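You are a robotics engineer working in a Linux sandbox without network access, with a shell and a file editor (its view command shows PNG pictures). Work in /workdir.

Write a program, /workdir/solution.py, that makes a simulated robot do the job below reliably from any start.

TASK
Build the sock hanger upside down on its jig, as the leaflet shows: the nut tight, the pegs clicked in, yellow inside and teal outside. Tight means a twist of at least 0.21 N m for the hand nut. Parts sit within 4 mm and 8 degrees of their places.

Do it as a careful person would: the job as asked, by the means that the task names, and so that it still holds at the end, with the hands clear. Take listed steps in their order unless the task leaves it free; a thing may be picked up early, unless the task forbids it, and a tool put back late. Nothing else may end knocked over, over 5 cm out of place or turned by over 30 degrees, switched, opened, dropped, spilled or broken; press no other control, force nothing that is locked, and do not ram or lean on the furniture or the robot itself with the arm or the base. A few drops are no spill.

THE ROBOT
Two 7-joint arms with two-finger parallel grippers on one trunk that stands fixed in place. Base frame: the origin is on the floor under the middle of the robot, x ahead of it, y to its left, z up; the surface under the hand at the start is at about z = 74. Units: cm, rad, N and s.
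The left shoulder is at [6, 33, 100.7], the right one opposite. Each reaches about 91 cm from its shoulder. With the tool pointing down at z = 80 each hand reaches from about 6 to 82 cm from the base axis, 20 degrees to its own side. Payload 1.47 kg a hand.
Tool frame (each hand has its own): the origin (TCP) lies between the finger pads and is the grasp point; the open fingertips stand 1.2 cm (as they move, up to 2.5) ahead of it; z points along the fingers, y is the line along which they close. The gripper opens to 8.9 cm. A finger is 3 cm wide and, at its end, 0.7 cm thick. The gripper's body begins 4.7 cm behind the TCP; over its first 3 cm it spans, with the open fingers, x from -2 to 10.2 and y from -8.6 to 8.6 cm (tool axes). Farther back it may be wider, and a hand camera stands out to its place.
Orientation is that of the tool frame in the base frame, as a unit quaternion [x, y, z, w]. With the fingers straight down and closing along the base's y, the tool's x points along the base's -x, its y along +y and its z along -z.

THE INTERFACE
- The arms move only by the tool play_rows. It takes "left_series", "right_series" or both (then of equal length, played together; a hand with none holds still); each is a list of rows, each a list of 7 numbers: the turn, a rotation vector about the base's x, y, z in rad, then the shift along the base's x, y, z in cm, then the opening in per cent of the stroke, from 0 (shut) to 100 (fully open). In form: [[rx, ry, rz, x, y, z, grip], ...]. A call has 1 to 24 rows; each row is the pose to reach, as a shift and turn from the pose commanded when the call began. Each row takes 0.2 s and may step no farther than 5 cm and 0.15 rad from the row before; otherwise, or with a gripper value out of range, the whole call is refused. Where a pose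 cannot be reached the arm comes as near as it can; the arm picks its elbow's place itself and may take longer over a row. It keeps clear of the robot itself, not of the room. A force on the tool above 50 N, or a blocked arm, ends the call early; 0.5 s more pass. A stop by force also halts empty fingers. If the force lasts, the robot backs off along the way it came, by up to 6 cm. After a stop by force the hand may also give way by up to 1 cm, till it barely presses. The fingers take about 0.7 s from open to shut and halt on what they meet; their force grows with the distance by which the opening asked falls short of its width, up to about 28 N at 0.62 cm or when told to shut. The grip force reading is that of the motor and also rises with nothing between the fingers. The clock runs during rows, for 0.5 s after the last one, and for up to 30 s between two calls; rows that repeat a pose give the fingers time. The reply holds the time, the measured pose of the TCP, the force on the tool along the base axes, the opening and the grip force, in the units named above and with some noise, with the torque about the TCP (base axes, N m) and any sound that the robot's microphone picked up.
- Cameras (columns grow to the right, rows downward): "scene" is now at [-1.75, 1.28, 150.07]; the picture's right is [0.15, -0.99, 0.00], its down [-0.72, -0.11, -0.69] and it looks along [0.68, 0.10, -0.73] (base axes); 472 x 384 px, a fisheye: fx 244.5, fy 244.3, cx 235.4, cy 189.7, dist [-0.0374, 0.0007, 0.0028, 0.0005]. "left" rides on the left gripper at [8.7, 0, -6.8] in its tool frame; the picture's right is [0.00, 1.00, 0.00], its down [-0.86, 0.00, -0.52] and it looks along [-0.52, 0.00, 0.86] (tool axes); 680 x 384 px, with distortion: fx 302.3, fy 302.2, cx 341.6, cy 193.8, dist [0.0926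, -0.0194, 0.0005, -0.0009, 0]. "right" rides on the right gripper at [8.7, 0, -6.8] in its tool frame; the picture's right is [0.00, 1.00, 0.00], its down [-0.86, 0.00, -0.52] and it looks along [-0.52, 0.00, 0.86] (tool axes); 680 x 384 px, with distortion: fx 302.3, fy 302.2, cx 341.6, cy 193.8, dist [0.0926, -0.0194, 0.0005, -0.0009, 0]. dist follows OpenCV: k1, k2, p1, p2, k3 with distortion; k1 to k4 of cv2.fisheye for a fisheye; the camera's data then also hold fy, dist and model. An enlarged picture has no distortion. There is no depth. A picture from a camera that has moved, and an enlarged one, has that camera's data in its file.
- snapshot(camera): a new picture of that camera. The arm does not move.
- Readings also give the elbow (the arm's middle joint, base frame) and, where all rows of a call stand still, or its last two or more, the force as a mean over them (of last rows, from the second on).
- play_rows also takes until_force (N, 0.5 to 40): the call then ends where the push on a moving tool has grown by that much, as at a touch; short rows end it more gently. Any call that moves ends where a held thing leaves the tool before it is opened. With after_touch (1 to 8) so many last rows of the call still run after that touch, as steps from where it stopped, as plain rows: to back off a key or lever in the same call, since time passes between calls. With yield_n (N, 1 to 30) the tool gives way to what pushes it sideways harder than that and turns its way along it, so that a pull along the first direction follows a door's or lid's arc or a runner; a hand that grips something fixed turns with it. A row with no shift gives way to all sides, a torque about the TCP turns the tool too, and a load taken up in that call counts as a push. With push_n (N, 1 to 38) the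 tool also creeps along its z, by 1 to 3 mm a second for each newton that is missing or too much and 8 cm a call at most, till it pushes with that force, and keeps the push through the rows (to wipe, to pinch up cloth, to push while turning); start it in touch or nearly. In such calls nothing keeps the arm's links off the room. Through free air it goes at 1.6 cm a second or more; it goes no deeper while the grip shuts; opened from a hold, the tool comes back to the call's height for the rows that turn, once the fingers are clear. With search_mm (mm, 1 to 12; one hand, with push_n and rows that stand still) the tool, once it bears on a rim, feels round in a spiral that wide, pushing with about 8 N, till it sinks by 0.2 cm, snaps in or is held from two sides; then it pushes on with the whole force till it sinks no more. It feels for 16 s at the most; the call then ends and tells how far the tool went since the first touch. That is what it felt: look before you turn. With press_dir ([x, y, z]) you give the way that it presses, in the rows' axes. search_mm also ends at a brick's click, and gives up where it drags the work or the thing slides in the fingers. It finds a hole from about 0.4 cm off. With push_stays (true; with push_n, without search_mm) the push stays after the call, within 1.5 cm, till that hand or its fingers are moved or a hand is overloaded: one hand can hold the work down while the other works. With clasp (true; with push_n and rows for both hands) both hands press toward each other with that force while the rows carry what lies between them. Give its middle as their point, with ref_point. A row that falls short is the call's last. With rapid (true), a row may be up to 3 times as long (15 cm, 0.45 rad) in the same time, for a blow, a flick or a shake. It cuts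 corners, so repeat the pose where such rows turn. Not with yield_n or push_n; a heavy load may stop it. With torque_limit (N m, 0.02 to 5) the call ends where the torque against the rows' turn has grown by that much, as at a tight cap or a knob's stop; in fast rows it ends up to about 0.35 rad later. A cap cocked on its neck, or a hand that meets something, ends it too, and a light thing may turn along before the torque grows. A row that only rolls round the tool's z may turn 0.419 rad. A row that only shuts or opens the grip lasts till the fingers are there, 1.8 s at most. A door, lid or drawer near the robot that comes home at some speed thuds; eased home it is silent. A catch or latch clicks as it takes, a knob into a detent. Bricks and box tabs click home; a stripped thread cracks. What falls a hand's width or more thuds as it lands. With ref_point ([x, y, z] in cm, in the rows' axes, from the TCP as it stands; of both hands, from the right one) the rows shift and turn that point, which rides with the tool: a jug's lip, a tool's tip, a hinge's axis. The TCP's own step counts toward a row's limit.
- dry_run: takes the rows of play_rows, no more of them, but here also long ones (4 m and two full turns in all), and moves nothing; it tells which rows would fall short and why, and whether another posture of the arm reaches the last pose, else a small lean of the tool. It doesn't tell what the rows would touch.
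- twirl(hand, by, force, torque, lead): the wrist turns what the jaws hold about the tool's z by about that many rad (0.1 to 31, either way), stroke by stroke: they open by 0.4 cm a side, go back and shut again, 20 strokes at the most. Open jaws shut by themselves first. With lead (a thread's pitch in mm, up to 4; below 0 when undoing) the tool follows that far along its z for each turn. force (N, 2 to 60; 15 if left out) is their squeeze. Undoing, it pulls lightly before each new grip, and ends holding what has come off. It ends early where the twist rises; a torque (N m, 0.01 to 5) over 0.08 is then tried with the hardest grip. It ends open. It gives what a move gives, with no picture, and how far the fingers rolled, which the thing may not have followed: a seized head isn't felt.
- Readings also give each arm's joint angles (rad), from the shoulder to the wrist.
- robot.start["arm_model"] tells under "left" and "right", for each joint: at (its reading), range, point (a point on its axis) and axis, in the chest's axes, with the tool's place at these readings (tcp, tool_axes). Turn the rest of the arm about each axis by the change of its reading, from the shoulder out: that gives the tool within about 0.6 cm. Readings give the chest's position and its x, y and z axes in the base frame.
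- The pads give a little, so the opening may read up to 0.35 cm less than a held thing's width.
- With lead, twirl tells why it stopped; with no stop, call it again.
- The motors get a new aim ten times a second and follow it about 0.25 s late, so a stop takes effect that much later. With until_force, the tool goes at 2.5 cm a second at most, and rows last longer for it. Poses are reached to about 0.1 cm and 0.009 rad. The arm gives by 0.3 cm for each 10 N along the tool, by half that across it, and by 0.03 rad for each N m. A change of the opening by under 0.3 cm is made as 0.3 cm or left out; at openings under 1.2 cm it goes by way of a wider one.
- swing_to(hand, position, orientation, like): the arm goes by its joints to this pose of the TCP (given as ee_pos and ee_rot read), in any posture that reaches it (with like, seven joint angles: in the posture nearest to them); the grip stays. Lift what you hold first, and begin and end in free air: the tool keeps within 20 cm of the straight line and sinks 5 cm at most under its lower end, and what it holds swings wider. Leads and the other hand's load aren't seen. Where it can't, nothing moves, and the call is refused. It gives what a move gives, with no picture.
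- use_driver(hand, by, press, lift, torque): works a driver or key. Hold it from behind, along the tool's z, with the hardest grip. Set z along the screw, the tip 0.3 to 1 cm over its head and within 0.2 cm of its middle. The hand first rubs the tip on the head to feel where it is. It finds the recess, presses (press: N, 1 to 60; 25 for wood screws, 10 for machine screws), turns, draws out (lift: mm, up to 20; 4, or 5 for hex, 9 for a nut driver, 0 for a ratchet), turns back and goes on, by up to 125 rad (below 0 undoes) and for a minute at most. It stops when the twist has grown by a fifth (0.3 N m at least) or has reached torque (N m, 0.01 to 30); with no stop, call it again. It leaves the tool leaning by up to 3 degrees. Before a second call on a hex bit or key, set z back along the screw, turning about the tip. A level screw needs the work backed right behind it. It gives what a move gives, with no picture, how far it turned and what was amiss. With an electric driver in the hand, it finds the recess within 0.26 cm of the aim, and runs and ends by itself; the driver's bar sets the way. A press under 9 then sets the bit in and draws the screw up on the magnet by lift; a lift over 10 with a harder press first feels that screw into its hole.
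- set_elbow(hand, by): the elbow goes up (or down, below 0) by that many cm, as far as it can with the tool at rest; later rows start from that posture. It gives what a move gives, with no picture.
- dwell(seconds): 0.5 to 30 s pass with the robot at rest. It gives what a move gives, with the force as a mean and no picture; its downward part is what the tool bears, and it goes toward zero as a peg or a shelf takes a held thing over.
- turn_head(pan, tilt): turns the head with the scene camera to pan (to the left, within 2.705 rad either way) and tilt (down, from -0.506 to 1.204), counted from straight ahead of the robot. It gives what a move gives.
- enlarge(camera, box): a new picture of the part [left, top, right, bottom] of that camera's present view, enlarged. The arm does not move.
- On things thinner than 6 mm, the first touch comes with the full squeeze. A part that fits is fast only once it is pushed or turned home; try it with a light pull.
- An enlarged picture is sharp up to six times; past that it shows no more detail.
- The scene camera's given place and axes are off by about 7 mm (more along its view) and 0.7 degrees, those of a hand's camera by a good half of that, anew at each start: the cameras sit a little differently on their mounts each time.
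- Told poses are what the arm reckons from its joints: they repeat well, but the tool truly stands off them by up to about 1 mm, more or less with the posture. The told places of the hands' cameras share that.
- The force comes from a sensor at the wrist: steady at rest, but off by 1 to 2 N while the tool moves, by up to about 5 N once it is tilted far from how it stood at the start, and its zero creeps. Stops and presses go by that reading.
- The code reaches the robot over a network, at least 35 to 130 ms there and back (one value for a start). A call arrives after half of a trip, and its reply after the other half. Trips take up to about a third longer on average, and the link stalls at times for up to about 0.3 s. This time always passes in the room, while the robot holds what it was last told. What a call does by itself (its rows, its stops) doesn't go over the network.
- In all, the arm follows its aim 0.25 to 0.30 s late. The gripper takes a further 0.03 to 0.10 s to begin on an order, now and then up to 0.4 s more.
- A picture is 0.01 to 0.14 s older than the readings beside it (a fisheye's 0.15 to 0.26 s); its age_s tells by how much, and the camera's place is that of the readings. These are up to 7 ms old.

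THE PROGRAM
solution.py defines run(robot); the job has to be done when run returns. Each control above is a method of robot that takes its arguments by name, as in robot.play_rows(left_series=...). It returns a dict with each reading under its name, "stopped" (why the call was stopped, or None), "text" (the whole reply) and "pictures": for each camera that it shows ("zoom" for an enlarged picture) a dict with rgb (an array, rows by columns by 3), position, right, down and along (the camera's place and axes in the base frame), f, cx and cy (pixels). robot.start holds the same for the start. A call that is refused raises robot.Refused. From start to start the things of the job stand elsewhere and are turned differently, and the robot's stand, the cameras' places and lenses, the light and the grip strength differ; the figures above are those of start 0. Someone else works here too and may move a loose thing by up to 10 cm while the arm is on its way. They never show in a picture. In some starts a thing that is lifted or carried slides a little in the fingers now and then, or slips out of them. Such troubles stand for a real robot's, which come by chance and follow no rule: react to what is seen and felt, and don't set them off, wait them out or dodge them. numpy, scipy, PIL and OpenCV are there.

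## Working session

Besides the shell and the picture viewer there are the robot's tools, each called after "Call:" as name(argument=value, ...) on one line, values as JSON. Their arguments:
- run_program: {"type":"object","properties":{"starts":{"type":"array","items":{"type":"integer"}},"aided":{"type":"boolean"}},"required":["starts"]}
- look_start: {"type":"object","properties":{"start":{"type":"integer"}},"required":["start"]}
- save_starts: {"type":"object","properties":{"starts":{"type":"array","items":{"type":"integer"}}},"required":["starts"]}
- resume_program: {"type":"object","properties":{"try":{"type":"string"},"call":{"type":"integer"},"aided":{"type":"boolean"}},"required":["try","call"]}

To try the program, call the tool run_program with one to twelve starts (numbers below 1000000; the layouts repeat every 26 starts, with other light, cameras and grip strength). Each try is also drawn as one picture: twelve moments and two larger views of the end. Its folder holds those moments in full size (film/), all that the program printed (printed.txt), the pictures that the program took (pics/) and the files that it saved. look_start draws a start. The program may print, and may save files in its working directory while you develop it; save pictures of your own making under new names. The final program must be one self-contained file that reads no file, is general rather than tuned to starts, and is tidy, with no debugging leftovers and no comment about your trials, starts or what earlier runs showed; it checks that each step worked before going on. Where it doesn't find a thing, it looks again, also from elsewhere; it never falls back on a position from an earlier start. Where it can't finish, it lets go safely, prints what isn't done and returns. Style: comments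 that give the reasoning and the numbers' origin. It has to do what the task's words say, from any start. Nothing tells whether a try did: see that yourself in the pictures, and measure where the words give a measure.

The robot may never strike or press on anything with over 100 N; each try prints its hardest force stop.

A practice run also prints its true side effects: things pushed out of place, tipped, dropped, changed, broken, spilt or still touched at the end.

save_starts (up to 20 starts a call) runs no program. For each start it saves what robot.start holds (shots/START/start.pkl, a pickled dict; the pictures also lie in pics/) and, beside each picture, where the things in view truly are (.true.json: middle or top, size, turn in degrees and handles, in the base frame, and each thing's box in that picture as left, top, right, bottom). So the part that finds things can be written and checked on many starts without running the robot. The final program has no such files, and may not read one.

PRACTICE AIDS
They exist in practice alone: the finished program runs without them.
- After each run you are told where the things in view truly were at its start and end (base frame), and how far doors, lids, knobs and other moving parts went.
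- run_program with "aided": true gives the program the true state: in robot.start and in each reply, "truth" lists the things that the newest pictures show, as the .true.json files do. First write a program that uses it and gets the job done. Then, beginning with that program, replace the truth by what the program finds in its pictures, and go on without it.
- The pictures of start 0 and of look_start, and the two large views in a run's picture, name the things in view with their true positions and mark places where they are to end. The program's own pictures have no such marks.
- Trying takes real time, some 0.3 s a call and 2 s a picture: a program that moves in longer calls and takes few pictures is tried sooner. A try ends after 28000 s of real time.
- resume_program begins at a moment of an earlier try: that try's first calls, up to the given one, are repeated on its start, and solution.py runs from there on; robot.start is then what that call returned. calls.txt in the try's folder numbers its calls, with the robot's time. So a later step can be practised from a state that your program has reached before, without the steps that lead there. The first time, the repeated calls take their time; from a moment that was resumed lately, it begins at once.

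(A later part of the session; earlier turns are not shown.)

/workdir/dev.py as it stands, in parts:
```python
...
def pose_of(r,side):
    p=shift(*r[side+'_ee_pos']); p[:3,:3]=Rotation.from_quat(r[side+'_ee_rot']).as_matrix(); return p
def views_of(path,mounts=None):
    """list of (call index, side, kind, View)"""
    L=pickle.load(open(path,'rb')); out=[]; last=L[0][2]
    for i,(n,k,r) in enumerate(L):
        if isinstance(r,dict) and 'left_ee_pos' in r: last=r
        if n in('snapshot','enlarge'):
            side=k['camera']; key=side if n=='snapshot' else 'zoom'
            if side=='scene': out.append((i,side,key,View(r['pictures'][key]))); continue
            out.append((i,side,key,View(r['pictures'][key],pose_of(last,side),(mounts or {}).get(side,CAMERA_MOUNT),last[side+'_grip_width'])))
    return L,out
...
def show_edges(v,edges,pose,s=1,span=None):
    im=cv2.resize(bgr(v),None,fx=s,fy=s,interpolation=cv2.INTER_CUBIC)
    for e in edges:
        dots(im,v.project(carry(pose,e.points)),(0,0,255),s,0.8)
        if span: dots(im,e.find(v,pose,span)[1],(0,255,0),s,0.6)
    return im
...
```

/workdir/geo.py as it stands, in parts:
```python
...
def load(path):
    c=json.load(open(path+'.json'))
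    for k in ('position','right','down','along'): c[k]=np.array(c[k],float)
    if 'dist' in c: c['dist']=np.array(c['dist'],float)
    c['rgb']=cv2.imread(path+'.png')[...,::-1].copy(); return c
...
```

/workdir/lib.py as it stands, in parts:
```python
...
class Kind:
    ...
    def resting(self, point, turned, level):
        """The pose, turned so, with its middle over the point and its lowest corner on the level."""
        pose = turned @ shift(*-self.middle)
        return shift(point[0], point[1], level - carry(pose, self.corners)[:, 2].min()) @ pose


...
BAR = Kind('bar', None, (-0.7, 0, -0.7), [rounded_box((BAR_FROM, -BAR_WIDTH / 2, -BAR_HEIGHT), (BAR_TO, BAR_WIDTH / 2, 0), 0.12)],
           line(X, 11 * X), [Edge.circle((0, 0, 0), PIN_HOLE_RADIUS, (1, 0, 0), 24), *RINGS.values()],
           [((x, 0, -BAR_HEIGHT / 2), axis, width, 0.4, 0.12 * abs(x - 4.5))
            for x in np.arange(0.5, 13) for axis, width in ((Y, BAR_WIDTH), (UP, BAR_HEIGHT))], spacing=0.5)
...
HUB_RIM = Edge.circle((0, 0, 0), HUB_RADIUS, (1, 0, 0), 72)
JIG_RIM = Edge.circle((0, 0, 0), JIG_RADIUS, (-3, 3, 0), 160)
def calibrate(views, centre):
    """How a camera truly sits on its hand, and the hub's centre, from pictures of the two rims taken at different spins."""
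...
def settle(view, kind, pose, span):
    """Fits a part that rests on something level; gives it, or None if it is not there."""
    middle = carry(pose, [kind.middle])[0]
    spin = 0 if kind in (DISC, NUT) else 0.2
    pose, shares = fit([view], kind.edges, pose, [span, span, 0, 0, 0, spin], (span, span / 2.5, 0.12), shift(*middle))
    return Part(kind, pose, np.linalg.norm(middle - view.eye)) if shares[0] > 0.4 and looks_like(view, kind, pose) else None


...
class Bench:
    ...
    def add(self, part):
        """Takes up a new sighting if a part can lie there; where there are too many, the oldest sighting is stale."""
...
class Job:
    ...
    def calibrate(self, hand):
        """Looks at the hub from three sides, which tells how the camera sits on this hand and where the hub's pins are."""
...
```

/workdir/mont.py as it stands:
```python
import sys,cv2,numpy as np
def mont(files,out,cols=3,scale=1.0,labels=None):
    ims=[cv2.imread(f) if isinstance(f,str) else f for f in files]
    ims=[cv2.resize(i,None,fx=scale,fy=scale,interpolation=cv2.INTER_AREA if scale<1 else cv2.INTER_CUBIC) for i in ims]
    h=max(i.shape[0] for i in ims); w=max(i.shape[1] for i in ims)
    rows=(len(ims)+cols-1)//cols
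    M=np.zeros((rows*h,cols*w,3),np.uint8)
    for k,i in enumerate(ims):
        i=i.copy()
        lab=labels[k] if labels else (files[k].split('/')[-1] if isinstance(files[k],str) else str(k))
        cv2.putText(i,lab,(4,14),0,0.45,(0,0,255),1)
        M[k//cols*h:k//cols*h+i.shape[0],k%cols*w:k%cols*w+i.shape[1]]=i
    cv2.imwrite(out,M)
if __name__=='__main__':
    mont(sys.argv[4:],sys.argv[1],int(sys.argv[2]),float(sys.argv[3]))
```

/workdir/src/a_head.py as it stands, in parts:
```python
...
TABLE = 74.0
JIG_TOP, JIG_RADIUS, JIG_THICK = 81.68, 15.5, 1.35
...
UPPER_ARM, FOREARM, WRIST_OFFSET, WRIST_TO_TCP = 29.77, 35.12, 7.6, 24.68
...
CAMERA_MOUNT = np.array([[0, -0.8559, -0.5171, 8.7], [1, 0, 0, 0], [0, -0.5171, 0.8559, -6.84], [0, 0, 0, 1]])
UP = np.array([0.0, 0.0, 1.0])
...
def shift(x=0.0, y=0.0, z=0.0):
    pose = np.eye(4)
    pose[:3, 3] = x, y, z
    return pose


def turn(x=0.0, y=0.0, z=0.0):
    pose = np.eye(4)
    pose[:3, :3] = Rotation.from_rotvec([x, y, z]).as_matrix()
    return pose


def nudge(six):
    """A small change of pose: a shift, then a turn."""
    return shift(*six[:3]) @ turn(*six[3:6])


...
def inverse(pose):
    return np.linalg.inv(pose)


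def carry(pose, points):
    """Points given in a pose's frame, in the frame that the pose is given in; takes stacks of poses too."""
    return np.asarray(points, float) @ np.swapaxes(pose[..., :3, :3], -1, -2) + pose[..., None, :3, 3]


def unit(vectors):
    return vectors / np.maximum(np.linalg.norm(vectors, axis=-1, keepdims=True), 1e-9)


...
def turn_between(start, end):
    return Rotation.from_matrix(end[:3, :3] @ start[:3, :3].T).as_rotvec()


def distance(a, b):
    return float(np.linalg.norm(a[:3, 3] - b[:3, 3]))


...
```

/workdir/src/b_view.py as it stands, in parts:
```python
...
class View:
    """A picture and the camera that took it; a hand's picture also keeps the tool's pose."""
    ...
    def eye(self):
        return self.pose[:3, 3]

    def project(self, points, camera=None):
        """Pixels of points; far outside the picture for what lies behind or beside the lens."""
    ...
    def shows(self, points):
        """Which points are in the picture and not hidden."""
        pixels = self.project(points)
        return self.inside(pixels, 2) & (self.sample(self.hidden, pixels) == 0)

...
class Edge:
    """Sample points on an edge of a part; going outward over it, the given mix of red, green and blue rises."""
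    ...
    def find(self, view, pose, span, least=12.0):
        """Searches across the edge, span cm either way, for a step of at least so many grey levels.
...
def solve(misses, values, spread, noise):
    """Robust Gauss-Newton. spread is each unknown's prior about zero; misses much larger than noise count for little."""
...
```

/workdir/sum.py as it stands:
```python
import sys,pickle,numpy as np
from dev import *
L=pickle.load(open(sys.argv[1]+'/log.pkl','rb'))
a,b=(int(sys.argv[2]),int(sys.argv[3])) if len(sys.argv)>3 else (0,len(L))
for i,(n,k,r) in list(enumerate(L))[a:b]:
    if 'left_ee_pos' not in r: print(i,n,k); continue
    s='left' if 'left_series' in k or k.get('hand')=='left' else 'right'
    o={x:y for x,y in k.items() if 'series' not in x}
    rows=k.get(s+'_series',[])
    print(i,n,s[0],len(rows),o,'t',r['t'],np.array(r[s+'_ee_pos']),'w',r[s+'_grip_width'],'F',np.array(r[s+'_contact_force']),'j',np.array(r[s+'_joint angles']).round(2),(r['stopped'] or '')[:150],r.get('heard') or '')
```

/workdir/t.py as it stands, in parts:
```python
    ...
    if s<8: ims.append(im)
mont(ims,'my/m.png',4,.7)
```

```bash
cd /workdir && cat > sw.py <<'E'
import sys,pickle,numpy as np
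from dev import *
L=pickle.load(open(sys.argv[1]+'/log.pkl','rb'))
for s in ('left','right'):
  sh=np.array([6,33 if s=='left' else -33,100.7]); last=None
  for i,(n,k,r) in enumerate(L):
    if 'left_ee_pos' not in r: continue
    p=pose_of(r,s); 
    if last is not None and distance(p,last)<5: continue
    last=p
    w=p[:3,3]-WRIST_TO_TCP*p[:3,2]; e=np.array(r[s+'_elbow']); a=unit(w-sh); up=unit(UP-a*a[2]); sd=np.cross(up,a)
    print(s[0],i,p[:3,3].round(0),'j',np.array(r[s+'_joint angles']).round(2),'swivel %.2f'%np.arctan2((e-sh)@sd,(e-sh)@up), 'bearing %.2f'%np.arctan2(a[1],a[0]))
E
python3 sw.py runs/016_start1; python3 sw.py runs/016_start0 | head -40
```

```text
l 0 [ 38.   8. 113.] j [ 0.62 -0.21  0.03  1.8   0.01  1.55 -2.49] swivel -0.01 bearing -0.66
l 2 [ 24.  61. 105.] j [-0.27 -0.62 -0.55  2.26 -0.31  1.43 -1.63] swivel 0.41 bearing 1.00
l 14 [51. 13. 95.] j [ 0.52  0.09 -0.1   1.99  0.01  1.06 -2.4 ] swivel -0.01 bearing -0.42
l 15 [46. -1. 93.] j [ 0.65  0.22  0.06  1.89 -0.01  1.04 -2.48] swivel 0.01 bearing -0.71
l 21 [49. 24. 99.] j [ 0.83 -0.05 -0.47  2.04 -0.31  1.27  2.04] swivel 0.03 bearing -0.37
l 23 [67. 24. 83.] j [ 0.31  0.65 -0.2   1.55  0.12  0.96 -0.8 ] swivel -0.13 bearing -0.16
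l 26 [69. 24. 77.] j [ 0.25  0.8  -0.14  1.48  0.13  0.87 -1.08] swivel -0.12 bearing -0.14
l 30 [46.  6. 91.] j [ 0.55  0.11  0.04  2.09  0.    0.94 -0.99] swivel 0.00 bearing -0.59
l 34 [46.  6. 85.] j [ 0.55  0.21  0.04  2.16 -0.01  0.77 -0.97] swivel 0.01 bearing -0.59
l 36 [46.  6. 91.] j [ 0.54  0.11  0.05  2.1  -0.    0.93 -0.98] swivel 0.01 bearing -0.59
l 38 [48. 19. 81.] j [ 0.39  0.16 -0.07  2.34  0.03  0.64 -0.82] swivel -0.01 bearing -0.32
l 44 [38.  4. 91.] j [ 0.48 -0.04  0.27  2.26  0.01  0.92  0.2 ] swivel -0.01 bearing -0.75
l 48 [38.  3. 85.] j [ 0.48  0.09  0.27  2.33 -0.03  0.74  0.24] swivel 0.02 bearing -0.74
l 50 [38.  4. 90.] j [ 0.47 -0.03  0.27  2.26  0.01  0.92  0.2 ] swivel -0.01 bearing -0.74
l 52 [37. 36. 81.] j [ 0.22 -0.24 -0.35  2.79 -0.14  0.58 -2.47] swivel 0.08 bearing 0.10
l 58 [52.  2. 91.] j [ 0.58  0.34  0.01  1.79 -0.    1.02 -2.04] swivel 0.00 bearing -0.59
l 62 [52.  2. 85.] j [ 0.61  0.42 -0.02  1.85  0.01  0.87 -2.05] swivel -0.01 bearing -0.58
l 64 [52.  3. 91.] j [ 0.6   0.33 -0.02  1.79  0.    1.02 -2.05] swivel -0.00 bearing -0.58
l 66 [48. 32. 81.] j [ 0.33  0.11 -0.31  2.42  0.06  0.62 -1.41] swivel -0.04 bearing -0.02
l 72 [40. -5. 92.] j [ 0.79  0.16  0.05  1.98 -0.01  1.    1.36] swivel 0.01 bearing -0.84
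l 76 [40. -5. 86.] j [ 0.79  0.25  0.05  2.05 -0.01  0.85  1.37] swivel 0.01 bearing -0.84
l 81 [ 34.  56. 103.] j [-0.04 -0.49 -0.54  2.26 -0.25  1.31  1.6 ] swivel 0.30 bearing 0.69
l 82 [ 24.  61. 105.] j [-0.22 -0.64 -0.58  2.26 -0.34  1.44  1.7 ] swivel 0.45 bearing 1.00
r 0 [ 38. -27. 111.] j [ 1.3  -0.77 -0.68  2.07 -0.46  1.7  -2.43] swivel -0.72 bearing 0.19
r 1 [ 24. -61. 105.] j [ 0.26 -0.93 -0.82  2.23 -0.62  1.63 -1.21] swivel -0.90 bearing -1.00
r 4 [ 50. -12.  94.] j [ 2.31 -0.44 -1.7   1.99 -0.49  1.15 -2.02] swivel -0.48 bearing 0.46
r 5 [46. -1. 93.] j [ 2.66 -0.54 -1.8   1.92 -0.58  1.15 -2.05] swivel -0.57 bearing 0.67
r 11 [ 49. -27.  99.] j [ 2.39  0.14 -2.14  2.07 -0.19  1.22  1.88] swivel 0.13 bearing 0.31
r 13 [ 24. -61. 105.] j [ 1.58  0.57 -2.71  2.27  0.23  1.4   1.49] swivel 0.30 bearing -1.00
r 83 [ 54. -46.  91.] j [ 2.09 -0.22 -2.3   2.01 -0.2   1.    0.12] swivel -0.18 bearing -0.26
r 84 [ 66. -15.  81.] j [ 2.8  -0.93 -2.22  1.47 -0.78  1.14 -0.92] swivel -0.74 bearing 0.29
r 90 [46. -8. 91.] j [ 2.38 -0.38 -1.73  2.11 -0.44  1.02 -0.68] swivel -0.40 bearing 0.56
r 94 [46. -8. 85.] j [ 2.52 -0.47 -1.91  2.18 -0.59  0.87 -0.6 ] swivel -0.47 bearing 0.55
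r 96 [46. -8. 91.] j [ 2.35 -0.39 -1.7   2.13 -0.46  1.   -0.68] swivel -0.42 bearing 0.55
r 98 [50. 14. 96.] j [ 3.06 -1.12 -1.62  1.36 -0.96  1.4  -0.7 ] swivel -1.24 bearing 0.73
l 0 [ 36.  14. 110.] j [ 0.96 -0.43 -0.32  2.06 -0.14  1.5  -2.46] swivel 0.18 bearing -0.55
l 2 [ 24.  61. 105.] j [-0.02 -0.74 -0.7   2.26 -0.44  1.5  -1.48] swivel 0.61 bearing 1.00
l 14 [55. 17. 95.] j [ 0.87  0.2  -0.59  1.88  0.12  1.1  -2.47] swivel -0.12 bearing -0.32
l 15 [51. -1. 93.] j [ 1.    0.38 -0.41  1.7   0.16  1.1  -2.6 ] swivel -0.16 bearing -0.65
l 21 [54. 24. 98.] j [ 1.57  0.61 -1.53  1.86  0.33  1.29  1.51] swivel -0.67 bearing -0.32
l 25 [ 24.  61. 105.] j [ 1.4   0.63 -2.59  2.27  0.32  1.43  1.44] swivel -0.42 bearing 1.00
l 29 [55. 38. 88.] j [ 2.03 -0.34 -2.07  2.08 -0.37  0.93  0.47] swivel 0.31 bearing 0.11
l 30 [60. 20. 81.] j [ 2.54 -0.75 -2.15  1.84 -0.75  0.98  0.07] swivel 0.65 bearing -0.24
l 32 [63. 35. 81.] j [ 2.28 -0.88 -2.08  1.72 -0.86  1.09 -0.85] swivel 0.78 bearing 0.03
l 39 [51.  6. 91.] j [ 2.57 -0.67 -1.8   1.88 -0.72  1.19 -0.54] swivel 0.70 bearing -0.54
l 43 [51.  7. 85.] j [ 2.6  -0.74 -1.91  1.96 -0.8   1.04 -0.52] swivel 0.73 bearing -0.52
l 46 [51.  7. 90.] j [ 2.54 -0.67 -1.79  1.91 -0.72  1.17 -0.56] swivel 0.70 bearing -0.53
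l 48 [67. 14. 81.] j [ 3.01 -1.05 -2.32  1.12 -0.74  1.4  -0.02] swivel 0.71 bearing -0.31
l 50 [71. 32. 81.] j [ 2.55 -1.05 -2.15  1.32 -0.88  1.23 -1.18] swivel 0.86 bearing -0.02
l 57 [57.  3. 91.] j [ 2.81 -0.91 -1.86  1.54 -0.89  1.36 -1.57] swivel 0.91 bearing -0.53
r 0 [ 40. -23. 104.] j [ 1.34 -0.66 -0.79  2.2  -0.46  1.45 -2.41] swivel -0.59 bearing 0.29
r 1 [ 24. -61. 105.] j [ 0.22 -0.89 -0.81  2.23 -0.6   1.61 -1.24] swivel -0.85 bearing -1.00
r 4 [ 55. -15.  95.] j [ 2.38 -0.52 -1.83  1.85 -0.53  1.21 -1.99] swivel -0.54 bearing 0.35
r 5 [51. -0. 93.] j [ 2.81 -0.67 -1.91  1.72 -0.67  1.24 -2.02] swivel -0.67 bearing 0.63
r 11 [ 54. -26.  99.] j [ 2.47 -0.14 -2.15  1.87 -0.41  1.31  2.03] swivel -0.14 bearing 0.28
r 13 [ 24. -61. 105.] j [ 1.59  0.56 -2.72  2.27  0.23  1.4   1.48] swivel 0.29 bearing -1.00
r 26 [ 54. -26.  99.] j [ 1.51  0.34 -1.39  1.88  0.04  1.24  1.68] swivel 0.37 bearing 0.28
r 28 [ 24. -61. 105.] j [ 1.59  0.57 -2.72  2.27  0.22  1.4   1.48] swivel 0.29 bearing -1.00
```

```bash
cd /workdir && python3 sum.py runs/016_start0 13 60 | cut -c1-200; python3 - <<'E'
import pickle
L=pickle.load(open('/workdir/runs/016_start0/log.pkl','rb'))
for t in L[0][2]['truth']: print(t)
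E
```

```text
13 play_rows r 16 {} t 33.9 [ 23.85 -60.81 104.98] w 2.99 F [ 0.2 -0.1  0. ] j [ 1.59  0.56 -2.72  2.27  0.23  1.4   1.48]  
14 play_rows l 20 {} t 38.9 [55.08 16.89 95.18] w 8.89 F [ 0.  -0.5  0.4] j [ 0.87  0.2  -0.59  1.88  0.12  1.1  -2.47]  
15 play_rows l 6 {} t 40.9 [50.96 -1.   92.65] w 8.89 F [ 0.2 -0.2  0.3] j [ 1.    0.38 -0.41  1.7   0.16  1.1  -2.6 ]  
16 snapshot {'camera': 'left'}
17 play_rows l 18 {} t 45.4 [50.92 -0.88 92.7 ] w 8.89 F [ 0.1 -0.4  0.4] j [ 1.25  0.43 -0.72  1.71  0.31  1.12 -0.65]  
18 snapshot {'camera': 'left'}
19 play_rows l 18 {} t 49.8 [50.92 -0.95 92.68] w 8.89 F [ 0.1 -0.5  0.1] j [ 1.51  0.61 -1.09  1.68  0.57  1.21  1.29]  
20 snapshot {'camera': 'left'}
21 play_rows l 8 {} t 52.4 [53.79 24.11 98.34] w 2.99 F [-0.1 -0.4 -0.1] j [ 1.57  0.61 -1.53  1.86  0.33  1.29  1.51]  
22 snapshot {'camera': 'left'}
23 play_rows l 2 {} t 54.4 [53.69 23.98 98.28] w 2.99 F [-0.2 -0.5 -0.2] j [ 1.57  0.61 -1.53  1.86  0.33  1.29  1.51]  
24 snapshot {'camera': 'left'}
25 play_rows l 16 {} t 58.9 [ 23.8   60.82 105.08] w 2.99 F [-0.2 -0.8 -0.1] j [ 1.4   0.63 -2.59  2.27  0.32  1.43  1.44]  
26 play_rows r 16 {} t 62.8 [ 53.83 -26.19  99.16] w 2.99 F [0.3 0.3 0.1] j [ 1.51  0.34 -1.39  1.88  0.04  1.24  1.68]  
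27 snapshot {'camera': 'right'}
28 play_rows r 16 {} t 67.6 [ 23.79 -60.89 105.05] w 2.99 F [ 0.1 -0.2 -0.2] j [ 1.59  0.57 -2.72  2.27  0.22  1.4   1.48]  
29 play_rows l 20 {} t 72.3 [54.66 38.44 88.06] w 2.99 F [ 0.  -0.5  0.6] j [ 2.03 -0.34 -2.07  2.08 -0.37  0.93  0.47]  
30 play_rows l 9 {} t 74.8 [59.57 19.55 81.32] w 2.99 F [ 0.1 -0.6  0.3] j [ 2.54 -0.75 -2.15  1.84 -0.75  0.98  0.07]  
31 snapshot {'camera': 'left'}
32 play_rows l 7 {} t 77.4 [63.49 34.59 81.28] w 2.99 F [ 0.  -0.4  0. ] j [ 2.28 -0.88 -2.08  1.72 -0.86  1.09 -0.85]  
33 snapshot {'camera': 'left'}
34 play_rows l 1 {} t 78.6 [63.45 34.17 81.4 ] w 2.99 F [ 0.1 -0.5  0.5] j [ 2.29 -0.88 -2.08  1.72 -0.86  1.09 -0.85]  
35 play_rows l 10 {'until_force': 6} t 81.3 [63.46 34.24 76.8 ] w 2.99 F [ 0.1 -0.6  0.4] j [ 2.32 -0.93 -2.15  1.74 -0.92  1.   -0.82]  
36 play_rows l 2 {} t 82.8 [63.45 34.25 76.8 ] w 1.21 F [ 0.1 -0.6  0.5] j [ 2.32 -0.93 -2.15  1.74 -0.92  1.   -0.82]  
37 play_rows l 1 {'until_force': 8} t 83.6 [63.47 34.17 77.11] w 1.21 F [ 0.2 -0.8  0. ] j [ 2.32 -0.94 -2.15  1.73 -0.91  1.01 -0.83]  
38 play_rows l 2 {'until_force': 8} t 84.7 [63.43 34.25 78.04] w 1.21 F [-0.1 -0.5  0. ] j [ 2.31 -0.92 -2.13  1.73 -0.9   1.03 -0.83]  
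39 play_rows l 11 {} t 87.6 [50.84  6.28 90.69] w 1.21 F [ 0.1 -0.6  0.2] j [ 2.57 -0.67 -1.8   1.88 -0.72  1.19 -0.54]  
40 play_rows l 3 {} t 88.9 [50.91  6.29 87.74] w 1.21 F [-0.1 -0.7  0.4] j [ 2.6  -0.71 -1.85  1.92 -0.76  1.13 -0.52]  
41 snapshot {'camera': 'left'}
42 play_rows l 2 {} t 90.1 [50.91  6.61 86.05] w 1.21 F [-0.1 -0.7  0. ] j [ 2.58 -0.72 -1.88  1.96 -0.77  1.06 -0.52]  
43 play_rows l 8 {'until_force': 3} t 92.4 [51.05  6.58 84.67] w 1.21 F [ 0.1 -0.5  0.5] j [ 2.6  -0.74 -1.91  1.96 -0.8   1.04 -0.52] stopped in row 8 (left hand): the force on the tool changed by as
44 play_rows l 2 {'push_n': 6, 'search_mm': 4, 'press_dir': [0, 0, -1]} t 99.8 [50.84  6.7  84.46] w 1.23 F [ 0.1 -0.6  0.6] j [ 2.62 -0.74 -1.91  1.96 -0.82  1.05 -0.51] stopped in row 2 (left hand):
45 play_rows l 2 {} t 101.1 [50.84  6.7  84.46] w 2.44 F [ 0.1 -0.8  0.4] j [ 2.62 -0.74 -1.91  1.96 -0.82  1.05 -0.51]  
46 play_rows l 5 {} t 102.7 [50.78  6.68 90.47] w 2.44 F [ 0.  -0.8  0.5] j [ 2.54 -0.67 -1.79  1.91 -0.72  1.17 -0.56]  
47 snapshot {'camera': 'left'}
48 play_rows l 10 {} t 105.8 [67.31 14.4  81.47] w 2.84 F [ 0.2 -0.9  0.5] j [ 3.01 -1.05 -2.32  1.12 -0.74  1.4  -0.02]  
49 snapshot {'camera': 'left'}
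50 play_rows l 9 {} t 108.7 [70.67 31.52 81.31] w 2.84 F [-0.1 -0.7  0.6] j [ 2.55 -1.05 -2.15  1.32 -0.88  1.23 -1.18]  
51 snapshot {'camera': 'left'}
52 play_rows l 1 {} t 109.8 [70.85 30.92 81.27] w 2.84 F [-0.1 -0.9  0.5] j [ 2.57 -1.05 -2.15  1.31 -0.88  1.24 -1.18]  
53 play_rows l 9 {'until_force': 6} t 112.3 [70.84 30.94 76.84] w 2.84 F [ 0.  -0.5  0.5] j [ 2.57 -1.12 -2.18  1.33 -0.93  1.16 -1.16]  
54 play_rows l 2 {} t 113.8 [70.85 30.95 76.84] w 1.21 F [ 0.  -0.6  0.5] j [ 2.57 -1.12 -2.18  1.33 -0.93  1.16 -1.16]  
55 play_rows l 1 {'until_force': 8} t 114.7 [70.81 30.95 77.06] w 1.21 F [-0.1 -1.   0.1] j [ 2.57 -1.12 -2.17  1.33 -0.93  1.17 -1.16]  
56 play_rows l 2 {'until_force': 8} t 115.7 [70.89 30.93 78.15] w 1.21 F [ 0.  -0.8  0.2] j [ 2.57 -1.1  -2.17  1.32 -0.92  1.19 -1.16]  
57 play_rows l 11 {} t 118.7 [57.09  2.86 90.68] w 1.21 F [ 0.1 -0.8  0.1] j [ 2.81 -0.91 -1.86  1.54 -0.89  1.36 -1.57]  
58 play_rows l 3 {} t 119.9 [57.22  2.83 87.7 ] w 1.21 F [-0.2 -0.7  0.3] j [ 2.82 -0.95 -1.89  1.57 -0.92  1.32 -1.56]  
59 snapshot {'camera': 'left'}
{'name': 'hanger arm', 'centre': [38.6, 21.5, 74.7], 'size': [13.7, 1.2, 1.4], 'yaw': 85.0, 'tilt': 0, 'foot_top_z': [74.0, 75.4]}
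{'name': 'hanger arm', 'centre': [47.0, 23.8, 74.7], 'size': [13.7, 1.2, 1.4], 'yaw': -94.0, 'tilt': 0, 'foot_top_z': [74.0, 75.4]}
{'name': 'hanger arm', 'centre': [70.8, 32.1, 74.7], 'size': [13.7, 1.2, 1.4], 'yaw': 86.0, 'tilt': 0, 'foot_top_z': [74.0, 75.4]}
{'name': 'hanger arm', 'centre': [52.3, 34.4, 74.7], 'size': [13.7, 1.2, 1.4], 'yaw': 106.0, 'tilt': 0, 'foot_top_z': [74.0, 75.4]}
{'name': 'hanger arm', 'centre': [63.0, 35.4, 74.7], 'size': [13.7, 1.2, 1.4], 'yaw': 103.0, 'tilt': 0, 'foot_top_z': [74.0, 75.4]}
{'name': 'hanger arm', 'centre': [58.3, 20.6, 74.7], 'size': [13.7, 1.2, 1.4], 'yaw': 142.0, 'tilt': 0, 'foot_top_z': [74.0, 75.4]}
{'name': 'locking disc', 'centre': [80.6, -34.9, 74.8], 'size': [8.8, 8.8, 1.6], 'yaw': 52.0, 'tilt': 0, 'foot_top_z': [74.0, 75.6]}
{'name': 'hand nut', 'centre': [63.2, -19.8, 74.7], 'size': [3.3, 3.2, 1.4], 'yaw': -114.0, 'tilt': 0, 'foot_top_z': [74.0, 75.4]}
{'name': 'yellow swivel peg', 'centre': [42.6, -17.7, 78.3], 'size': [1.8, 1.2, 7.3], 'yaw': -110.0, 'tilt': 0, 'foot_top_z': [74.7, 82.0]}
{'name': 'yellow swivel peg', 'centre': [41.0, -21.9, 78.3], 'size': [1.8, 1.2, 7.3], 'yaw': -110.0, 'tilt': 0, 'foot_top_z': [74.7, 82.0]}
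{'name': 'yellow swivel peg', 'centre': [39.5, -26.1, 78.3], 'size': [1.8, 1.2, 7.3], 'yaw': -110.0, 'tilt': 0, 'foot_top_z': [74.7, 82.0]}
{'name': 'yellow swivel peg', 'centre': [46.5, -19.1, 78.3], 'size': [1.8, 1.2, 7.3], 'yaw': -110.0, 'tilt': 0, 'foot_top_z': [74.7, 82.0]}
{'name': 'yellow swivel peg', 'centre': [45.0, -23.3, 78.3], 'size': [1.8, 1.2, 7.3], 'yaw': -110.0, 'tilt': 0, 'foot_top_z': [74.7, 82.0]}
{'name': 'yellow swivel peg', 'centre': [43.4, -27.6, 78.3], 'size': [1.8, 1.2, 7.3], 'yaw': -110.0, 'tilt': 0, 'foot_top_z': [74.7, 82.0]}
{'name': 'teal swivel peg', 'centre': [50.5, -20.6, 78.3], 'size': [1.8, 1.2, 7.3], 'yaw': -110.0, 'tilt': 0, 'foot_top_z': [74.7, 82.0]}
{'name': 'teal swivel peg', 'centre': [48.9, -24.8, 78.3], 'size': [1.8, 1.2, 7.3], 'yaw': -110.0, 'tilt': 0, 'foot_top_z': [74.7, 82.0]}
```

```bash
cd /workdir && cat > c2.py <<'E'
import sys
from dev import *
run=sys.argv[1]; side=sys.argv[2]; ids=[int(a) for a in sys.argv[3].split(',')]; c=np.array([float(a) for a in sys.argv[4].split(',')]+[JIG_TOP])
L,V=views_of(run+'/log.pkl')
vs=[v for i,s,k,v in V if i in ids]
m,cc=calibrate(vs,c)
d=inverse(CAMERA_MOUNT)@m
print('calib',d[:3,3],np.degrees(turn_between(np.eye(4),d)),cc)
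print({k:v for k,v in L[ids[0]][2]['pictures'][side].items() if k!='rgb'})
ims=[]
for v in vs:
    ims.append(show_edges(v,[HUB_RIM,JIG_RIM],shift(*cc),2,0.12))
    for e in (HUB_RIM,JIG_RIM):
        p,f,n,s=e.find(v,shift(*cc),0.3); miss=((v.project(p+cc)-f)*n).sum(1)*s
        print(len(p),np.median(miss).round(3),np.std(miss).round(3))
cv2.imwrite('my/m.png',np.vstack(ims[:2]))
# truth-based
def tparts(r):
    out=[]
    for t in r.get('truth',[]):
        if t['name']=='hanger arm' and t['centre'][2]<75:
            out.append(BAR.resting(t['centre'],turn(z=np.radians(t['yaw'])),TABLE))
    return out
for i,s,k,v in V:
    if s!=side: continue
    v.pose=v.tool@m
    for P in tparts(L[i][2]):
        if v.shows(carry(P,BAR.face)).mean()>0.8:
            q=settle(v,BAR,P,0.7)
            if q: 
                mid=carry(P,[BAR.middle])[0]; ray=unit((mid-v.eye)[:2]); e=(q.middle-mid)[:2]
                print(i,mid[:2],'err',e,'along ray %.2f'%(e@ray),'slope %.2f'%(np.linalg.norm((mid-v.eye)[:2])/(v.eye-mid)[2]),'px',v.project(mid[None])[0].round(0),'range %.0f'%q.range)
E
python3 c2.py runs/016_start0 left 16,18,20 50.92,-0.94
```

```text
calib [ 0.148  0.083 -0.436] [0.274 0.301 0.128] [50.928 -0.902 81.68 ]
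{'position': array([42.32, -1.21, 99.52]), 'right': array([-0.005,  1.   ,  0.002]), 'down': array([0.857, 0.003, 0.515]), 'along': array([ 0.515,  0.004, -0.857]), 'f': 302.3, 'cx': 341.6, 'cy': 193.8, 'fy': 302.2, 'dist': array([ 0.093, -0.019,  0.001, -0.001,  0.   ]), 'model': 'radial', 'age_s': 0.017}
72 0.019 0.111
80 0.013 0.082
72 -0.034 0.1
94 -0.025 0.054
72 -0.012 0.119
79 -0.001 0.071
16 [70.8 32.1] err [0.243 0.294] along ray 0.38 slope 1.73 px [628. 298.] range 50
18 [70.8 32.1] err [0.126 0.413] along ray 0.43 slope 1.74 px [ 47. 299.] range 51
22 [38.6 21.5] err [-0.111  0.034] along ray 0.08 slope 0.54 px [204. 199.] range 38
22 [47.  23.8] err [-0.056  0.081] along ray -0.02 slope 0.29 px [279. 179.] range 35
22 [70.8 32.1] err [0.131 0.164] along ray 0.15 slope 0.51 px [507.  99.] range 37
22 [52.3 34.4] err [-0.058  0.183] along ray 0.19 slope 0.13 px [325.  77.] range 33
22 [63.  35.4] err [0.12  0.127] along ray 0.17 slope 0.31 px [432.  65.] range 35
22 [58.3 20.6] err [-0.03   0.038] along ray -0.05 slope 0.33 px [380. 207.] range 35
24 [38.6 21.5] err [-0.1    0.024] along ray 0.07 slope 0.53 px [204. 198.] range 37
24 [47.  23.8] err [-0.045  0.062] along ray -0.01 slope 0.29 px [280. 178.] range 34
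24 [70.8 32.1] err [0.093 0.146] along ray 0.11 slope 0.51 px [509.  98.] range 37
24 [52.3 34.4] err [-0.062  0.147] along ray 0.16 slope 0.13 px [326.  75.] range 33
24 [63.  35.4] err [0.099 0.074] along ray 0.12 slope 0.31 px [433.  64.] range 35
24 [58.3 20.6] err [-0.038  0.038] along ray -0.05 slope 0.32 px [381. 206.] range 35
31 [63.  35.4] err [0.086 0.788] along ray 0.76 slope 1.55 px [100. 299.] range 26
33 [52.3 34.4] err [-0.292  0.442] along ray 0.49 slope 1.13 px [530. 237.] range 21
33 [63.  35.4] err [0.072 0.474] along ray 0.44 slope 0.71 px [342. 216.] range 17
47 [64.6 16.2] err [0.506 0.454] along ray 0.67 slope 1.00 px [194. 237.] range 33
49 [70.8 32.1] err [-0.099  0.924] along ray 0.93 slope 1.91 px [ 91. 283.] range 27
49 [64.6 16.2] err [-0.297  0.357] along ray 0.45 slope 1.04 px [341. 229.] range 18
51 [70.8 32.1] err [0.162 0.538] along ray 0.55 slope 0.68 px [335. 211.] range 17
```

View /workdir/my/m.png

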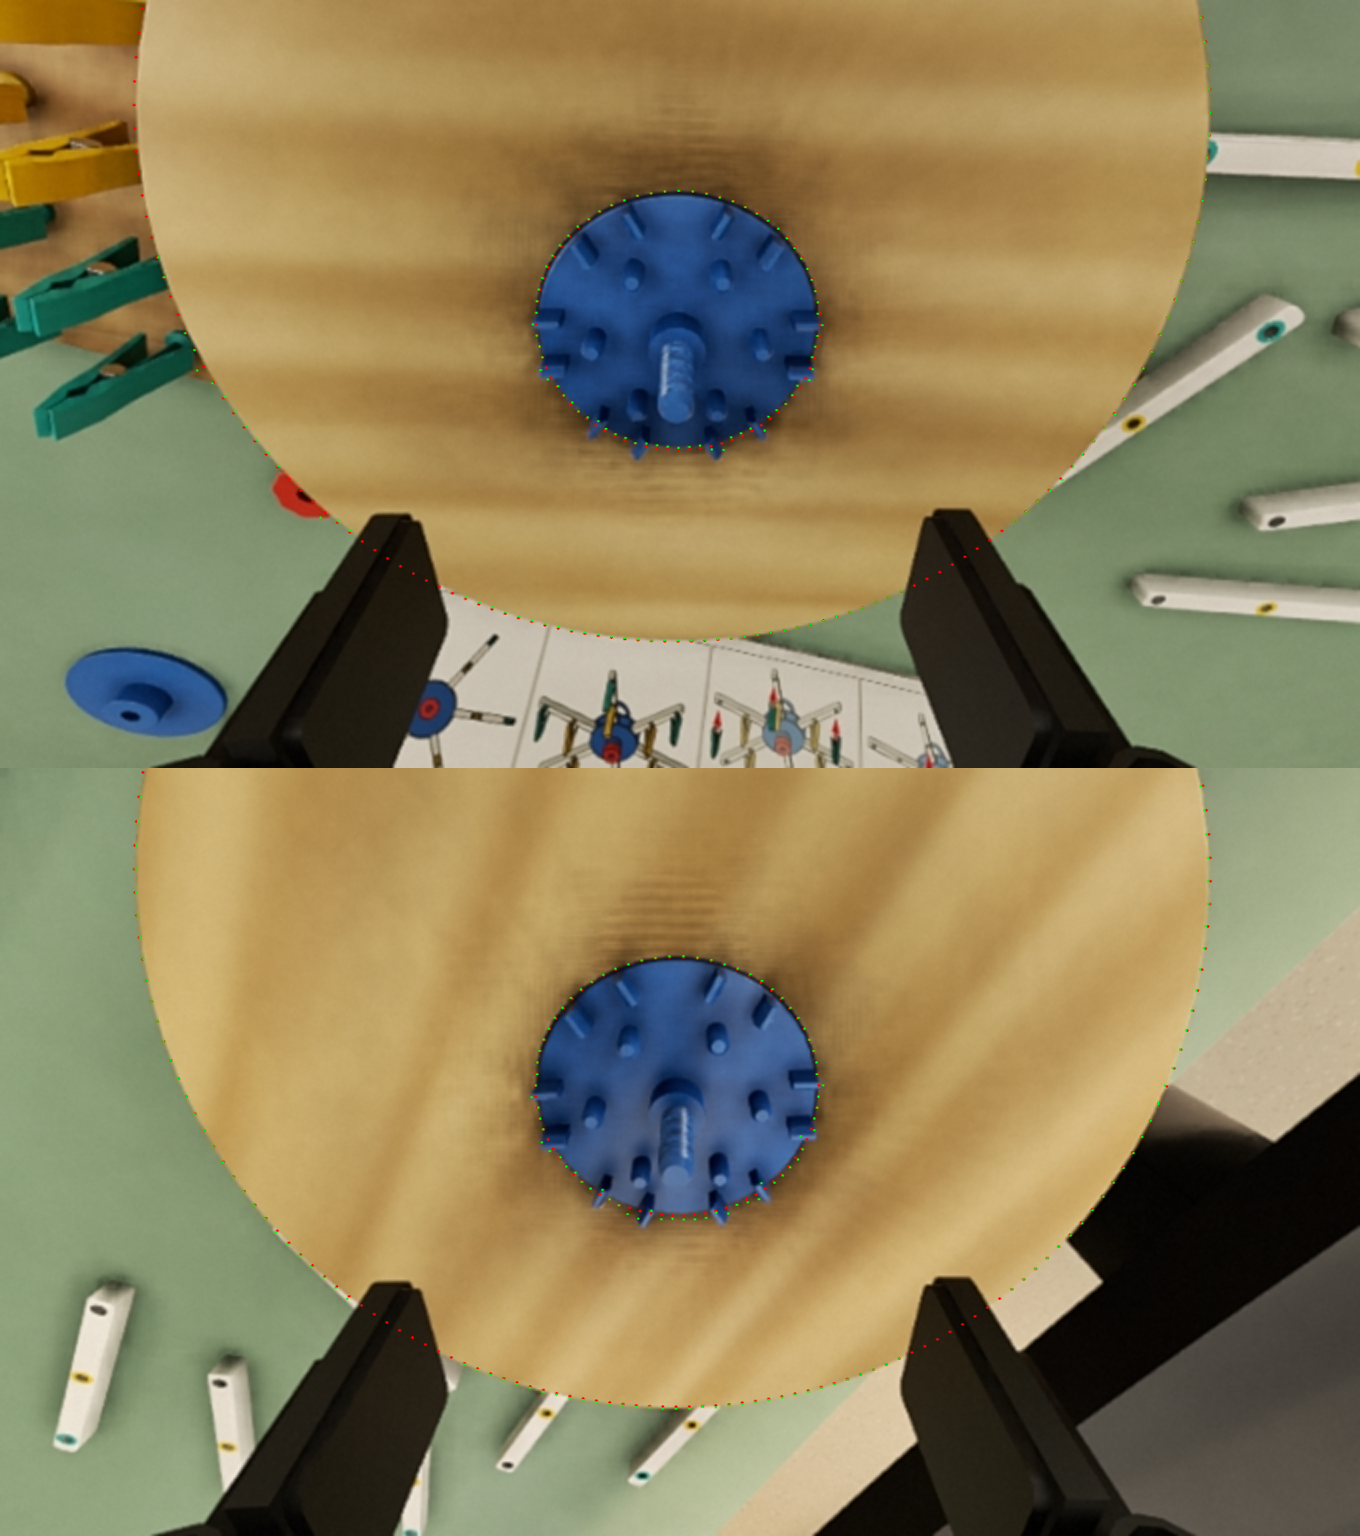

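```bash
cd /workdir && cat > fg.py <<'E'
from dev import *
ims=[]
for S,side in ((0,'left'),(3,'right'),(7,'left'),(11,'right')):
    r=pickle.load(open(f'shots/{S}/start.pkl','rb')); p=r['pictures'][side]
    im=np.asarray(p['rgb'])[230:384,110:570].astype(np.float32)
    im=(255*(im/255)**0.55).astype(np.uint8)
    ims.append(cv2.resize(im[...,::-1],None,fx=3,fy=3,interpolation=cv2.INTER_CUBIC)); print(r[side+'_grip_width'],p['f'],p['cx'],p['cy'],p['dist'])
cv2.imwrite('my/m.png',np.vstack(ims[:3]))
E
python3 fg.py
```

```text
8.89 302.3 341.6 193.8 [ 0.093 -0.019  0.001 -0.001  0.   ]
8.88 302.3 341.6 193.8 [ 0.093 -0.019  0.001 -0.001  0.   ]
8.89 302.3 341.6 193.8 [ 0.093 -0.019  0.001 -0.001  0.   ]
8.88 302.3 341.6 193.8 [ 0.093 -0.019  0.001 -0.001  0.   ]
```

View /workdir/my/m.png

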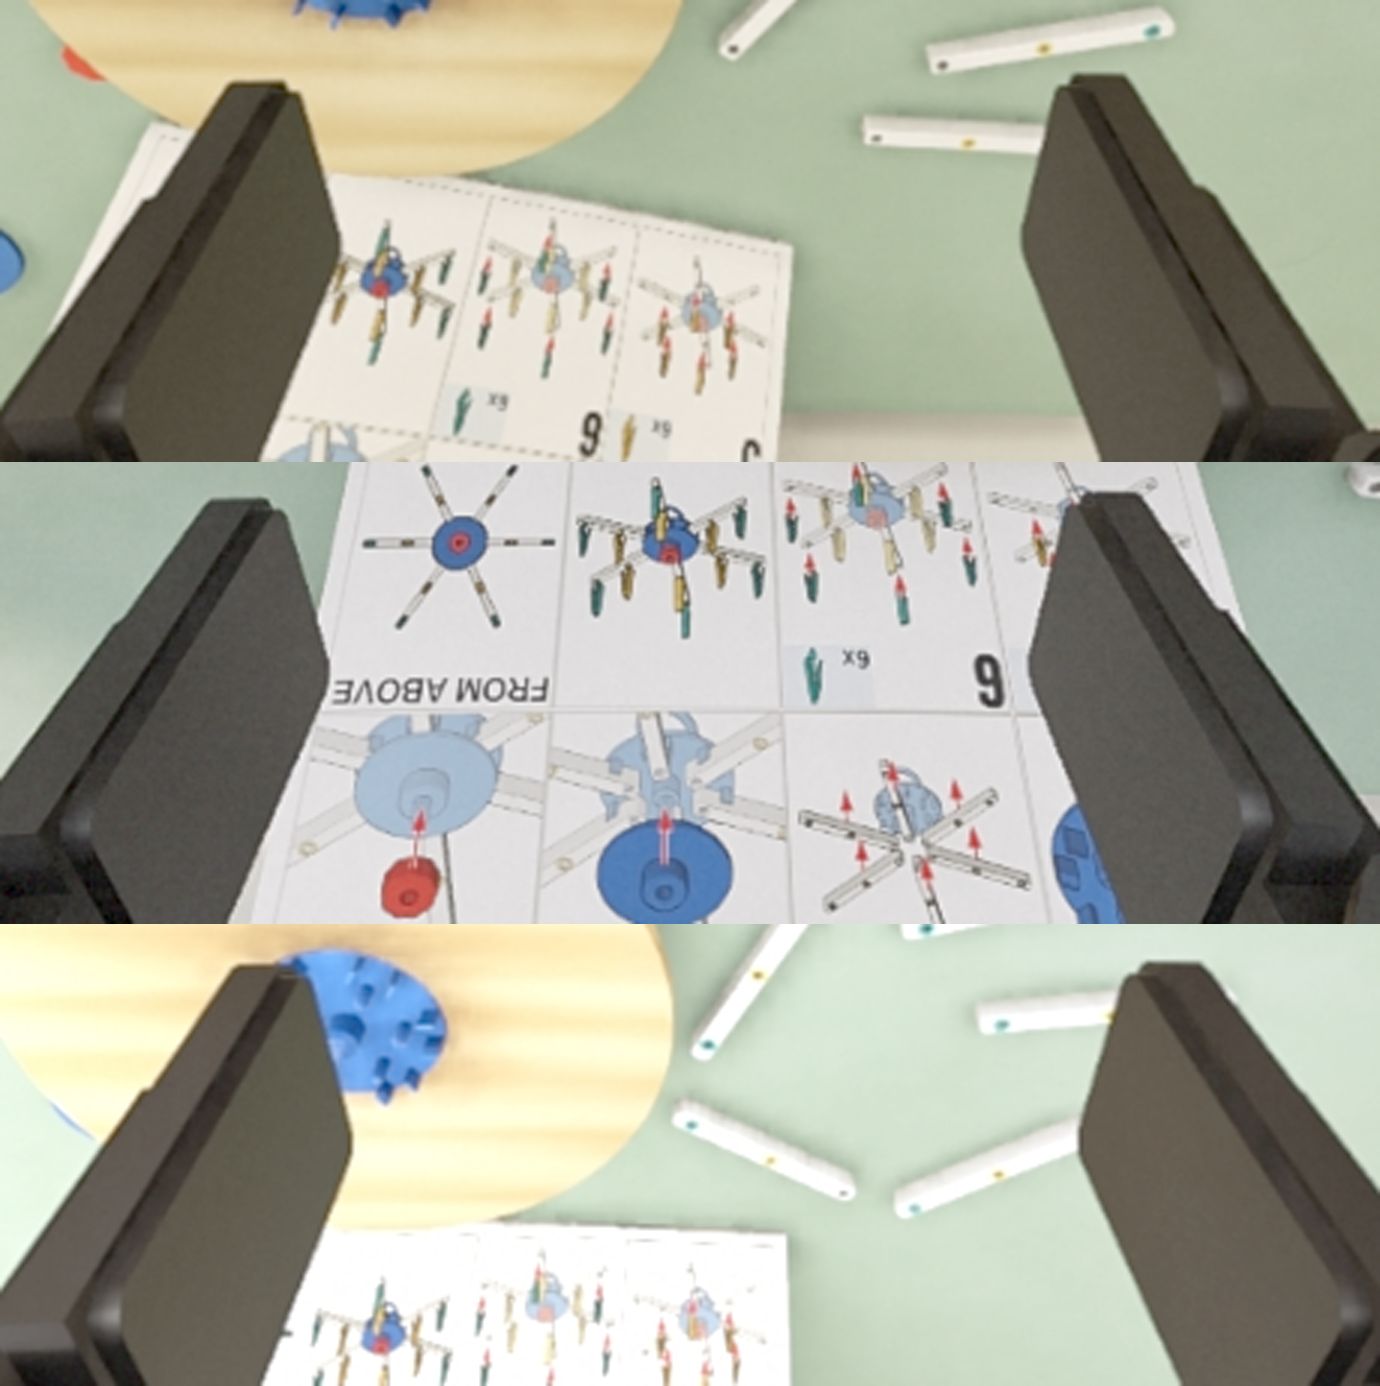

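```bash
cd /workdir && python3 - <<'E'
import pickle,json,glob,collections
c=collections.Counter(); sz=collections.defaultdict(set)
for d in sorted(glob.glob('shots/*')):
    r=pickle.load(open(d+'/start.pkl','rb'))
    for s in ('left','right','scene'):
        p=r['pictures'][s]; c[(s,p['f'],p['cx'],p['cy'],tuple(p['dist']))]+=1
    for f in glob.glob(d+'/pics/*.true.json'):
        T=json.load(open(f)); T=T if isinstance(T,list) else T.get('things',T)
        for t in T: sz[t['name']].add((tuple(t['size']),tuple(t.get('foot_top_z',()))))
print(c)
for k,v in sz.items(): print(k,v)
E
```

```text
Counter({('left', 302.3, 341.6, 193.8, (np.float64(0.0926), np.float64(-0.0194), np.float64(0.0005), np.float64(-0.0009), np.float64(0.0))): 32, ('right', 302.3, 341.6, 193.8, (np.float64(0.0926), np.float64(-0.0194), np.float64(0.0005), np.float64(-0.0009), np.float64(0.0))): 32, ('scene', 244.5, 235.4, 189.7, (np.float64(-0.0374), np.float64(0.0007), np.float64(0.0028), np.float64(0.0005))): 32})
hanger arm {((13.7, 1.2, 1.4), (74.0, 75.4))}
locking disc {((8.8, 8.8, 1.6), (74.0, 75.6))}
hand nut {((3.3, 3.2, 1.4), (74.0, 75.4))}
yellow swivel peg {((1.8, 1.2, 7.3), (74.7, 82.0))}
teal swivel peg {((1.8, 1.2, 7.3), (74.7, 82.0))}
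```

```bash
cd /workdir && cat > fg.py <<'E'
from dev import *
import glob
from scipy.optimize import least_squares
from scipy.sparse import lil_matrix
G=(0.33,0.34,0.33)
def model(g,side=4.445):
    zA,xB,zC,yD,xC,yE,xE=g
    E=[]
    for s in (-1,1):
        E+=[Edge(np.linspace((1.1,s*side,zA),(-1.1,s*side,zA),16),(1,0,0),(0,0,1),G),
            Edge(np.linspace((xB,s*side,zA-0.5),(xB,s*side,zA-3.2),20),(0,0,1),(-1,0,0),G),
            Edge(np.linspace((xC,s*(side+0.33),zC),(xC,s*(side+0.58),zC),5),(0,1,0),(0,0,1),G),
            Edge(np.linspace((xC,s*(side+yD),zC-0.3),(xC,s*(side+yD),zC-1.6),12),(0,0,1),(0,s,0),G),
            Edge(np.linspace((xE,s*(side+yE),zC-2.3),(xE,s*(side+yE),zC-3.8),12),(0,0,1),(0,s,0),G)]
    return E
g=np.array([1.15,-1.45,1.2,0.75,1.5,0.9,1.5])
V=[]
for d in sorted(glob.glob('shots/*'),key=lambda d:int(d[6:])):
    r=pickle.load(open(d+'/start.pkl','rb'))
    for s in ('left','right'):
        v=View(r['pictures'][s]); v.name=d[6:]+s[0]; v.side=r[s+'_grip_width']/2; v.m=np.zeros(7); v.f0=v.focal.copy(); V.append(v)
def setv(v,m): v.pose=CAMERA_MOUNT@nudge(m); v.focal=v.f0*(1+m[6])
import sys
FS=float(sys.argv[1])
sp=np.array([0.3,0.3,0.4,.006,.006,.006,FS])
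def find(v,g,span):
    setv(v,v.m); out=[]
    for k,e in enumerate(model(g)):
        p,f,n,s=e.find(v,np.eye(4),span,8)
        idx=[int(np.argmin(np.linalg.norm(e.points-q,axis=1))) for q in p]
        out.append((k,idx,f,n))
    return out
def miss(v,m,E,obs):
    setv(v,m); return np.concatenate([((v.project(E[k].points[idx])-f)*n).sum(1) for k,idx,f,n in obs if len(idx)])
for span in (0.7,0.3,0.15,0.1,0.1):
    O=[find(v,g,span) for v in V]
    for it in range(4):
        E=model(g); H=np.zeros((7,7)); b=np.zeros(7); keep=[]
        for v,o in zip(V,O):
            r=miss(v,v.m,E,o); Jm=np.column_stack([(miss(v,v.m+1e-4*np.eye(7)[k],E,o)-r)/1e-4 for k in range(7)])
            Jg=np.column_stack([(miss(v,v.m,model(g+1e-4*np.eye(7)[k]),o)-r)/1e-4 for k in range(7)]) if span<0.2 or it==3 else np.zeros((len(r),7))
            w=1/((span*5)**2/2+r**2)/3
            A=Jm.T@(Jm*w[:,None])+np.diag(sp**-2.); B=Jm.T@(Jg*w[:,None]); a=Jm.T@(w*r)+v.m/sp**2
            H+=Jg.T@(Jg*w[:,None])-B.T@np.linalg.solve(A,B); b+=Jg.T@(w*r)-B.T@np.linalg.solve(A,a); keep.append((A,B,a))
        dg=-np.linalg.solve(H+np.diag([1,1,1,1,1e4,1,1]),b); g=g+dg
        for v,(A,B,a) in zip(V,keep): v.m=v.m-np.linalg.solve(A,a+B@dg)
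    print(span,g)
M=np.array([v.m for v in V]); print('mean',M.mean(0)*[1,1,1,57,57,57,100],'std',M.std(0)*[1,1,1,57,57,57,100])
E=model(g)
for k in range(10):
    R=np.full((len(V),len(E[k].points)),np.nan)
    for i,(v,o) in enumerate(zip(V,O)):
        setv(v,v.m); _,idx,f,n=o[k]; R[i,idx]=((v.project(E[k].points[idx])-f)*n).sum(1)
    print(k,np.nanmedian(R,0).round(1),'%.2f'%np.nanstd(R))
for v in V[:4]: print(v.name,v.m*[1,1,1,57,57,57,100])
setv(V[0],V[0].m); cv2.imwrite('my/m.png',show_edges(V[0],E,np.eye(4),3,0.1)[680:,330:1710])
E
time python3 fg.py 0.0001
```

```text
0.7 [ 0.985 -1.34   1.079  0.831  1.5    1.935  0.161]
0.3 [ 1.    -1.398  1.037  0.791  1.505  1.472  0.73 ]
0.15 [ 1.016 -1.435  0.98   0.741  1.534  1.42   0.759]
0.1 [ 1.019 -1.432  0.954  0.722  1.564  1.401  0.787]
0.1 [ 1.013 -1.413  0.942  0.718  1.588  1.397  0.811]
mean [-0.04   0.07   0.075  0.04   0.055  0.013  0.   ] std [0.213 0.255 0.445 0.137 0.183 0.241 0.   ]
0 [-0. -0.  0. -0. -0. -0.  0.  0. -0.  0.  0.  0.  0.  0.  0.  0.] 0.40
1 [ 0.1  0.1  0.1  0.   0.   0.1  0.   0.   0.  -0.   0.   0.1  0.   0.1  0.  -0.1 -0.  -0.1 -0.  -0.1] 0.56
2 [-0. -0. -0. -0. -0.] 0.33
3 [ 0.1  0.   0.   0.   0.   0.   0.   0.   0.  -0.   0.  -0.1] 0.39
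4 [ 0.1  0.1  0.1  0.   0.  -0.  -0.  -0.  -0.  -3.8 -3.7  3.8] 1.07
5 [-0.  -0.1 -0.1 -0.  -0.  -0.  -0.   0.  -0.   0.   0.   0.   0.   0.   0.   0. ] 0.51
6 [-0.  -0.  -0.  -0.  -0.  -0.  -0.1 -0.  -0.  -0.  -0.1 -0.1 -0.1 -0.1 -0.1 -0.1 -0.1 -0.2 -0.1  0. ] 0.54
7 [-0. -0.  0.  0.  0.] 0.40
8 [-0.  -0.  -0.1 -0.   0.  -0.  -0.  -0.  -0.  -0.  -0.  -0.1] 0.42
9 [ 0.   0.  -0.  -0.  -0.  -0.  -0.1 -0.1 -0.1 -3.6 -3.5  3.7] 1.00
0l [ 0.155 -0.005 -0.357  0.295  0.257  0.348 -0.   ]
0r [-0.049  0.24   0.47   0.069 -0.304 -0.119  0.   ]
1l [ 0.041 -0.361 -0.059  0.117  0.145 -0.362  0.   ]
1r [ 0.134  0.377  0.182 -0.243  0.001 -0.039  0.   ]
real	0m10.768s
user	0m10.042s
sys	0m0.636s
```

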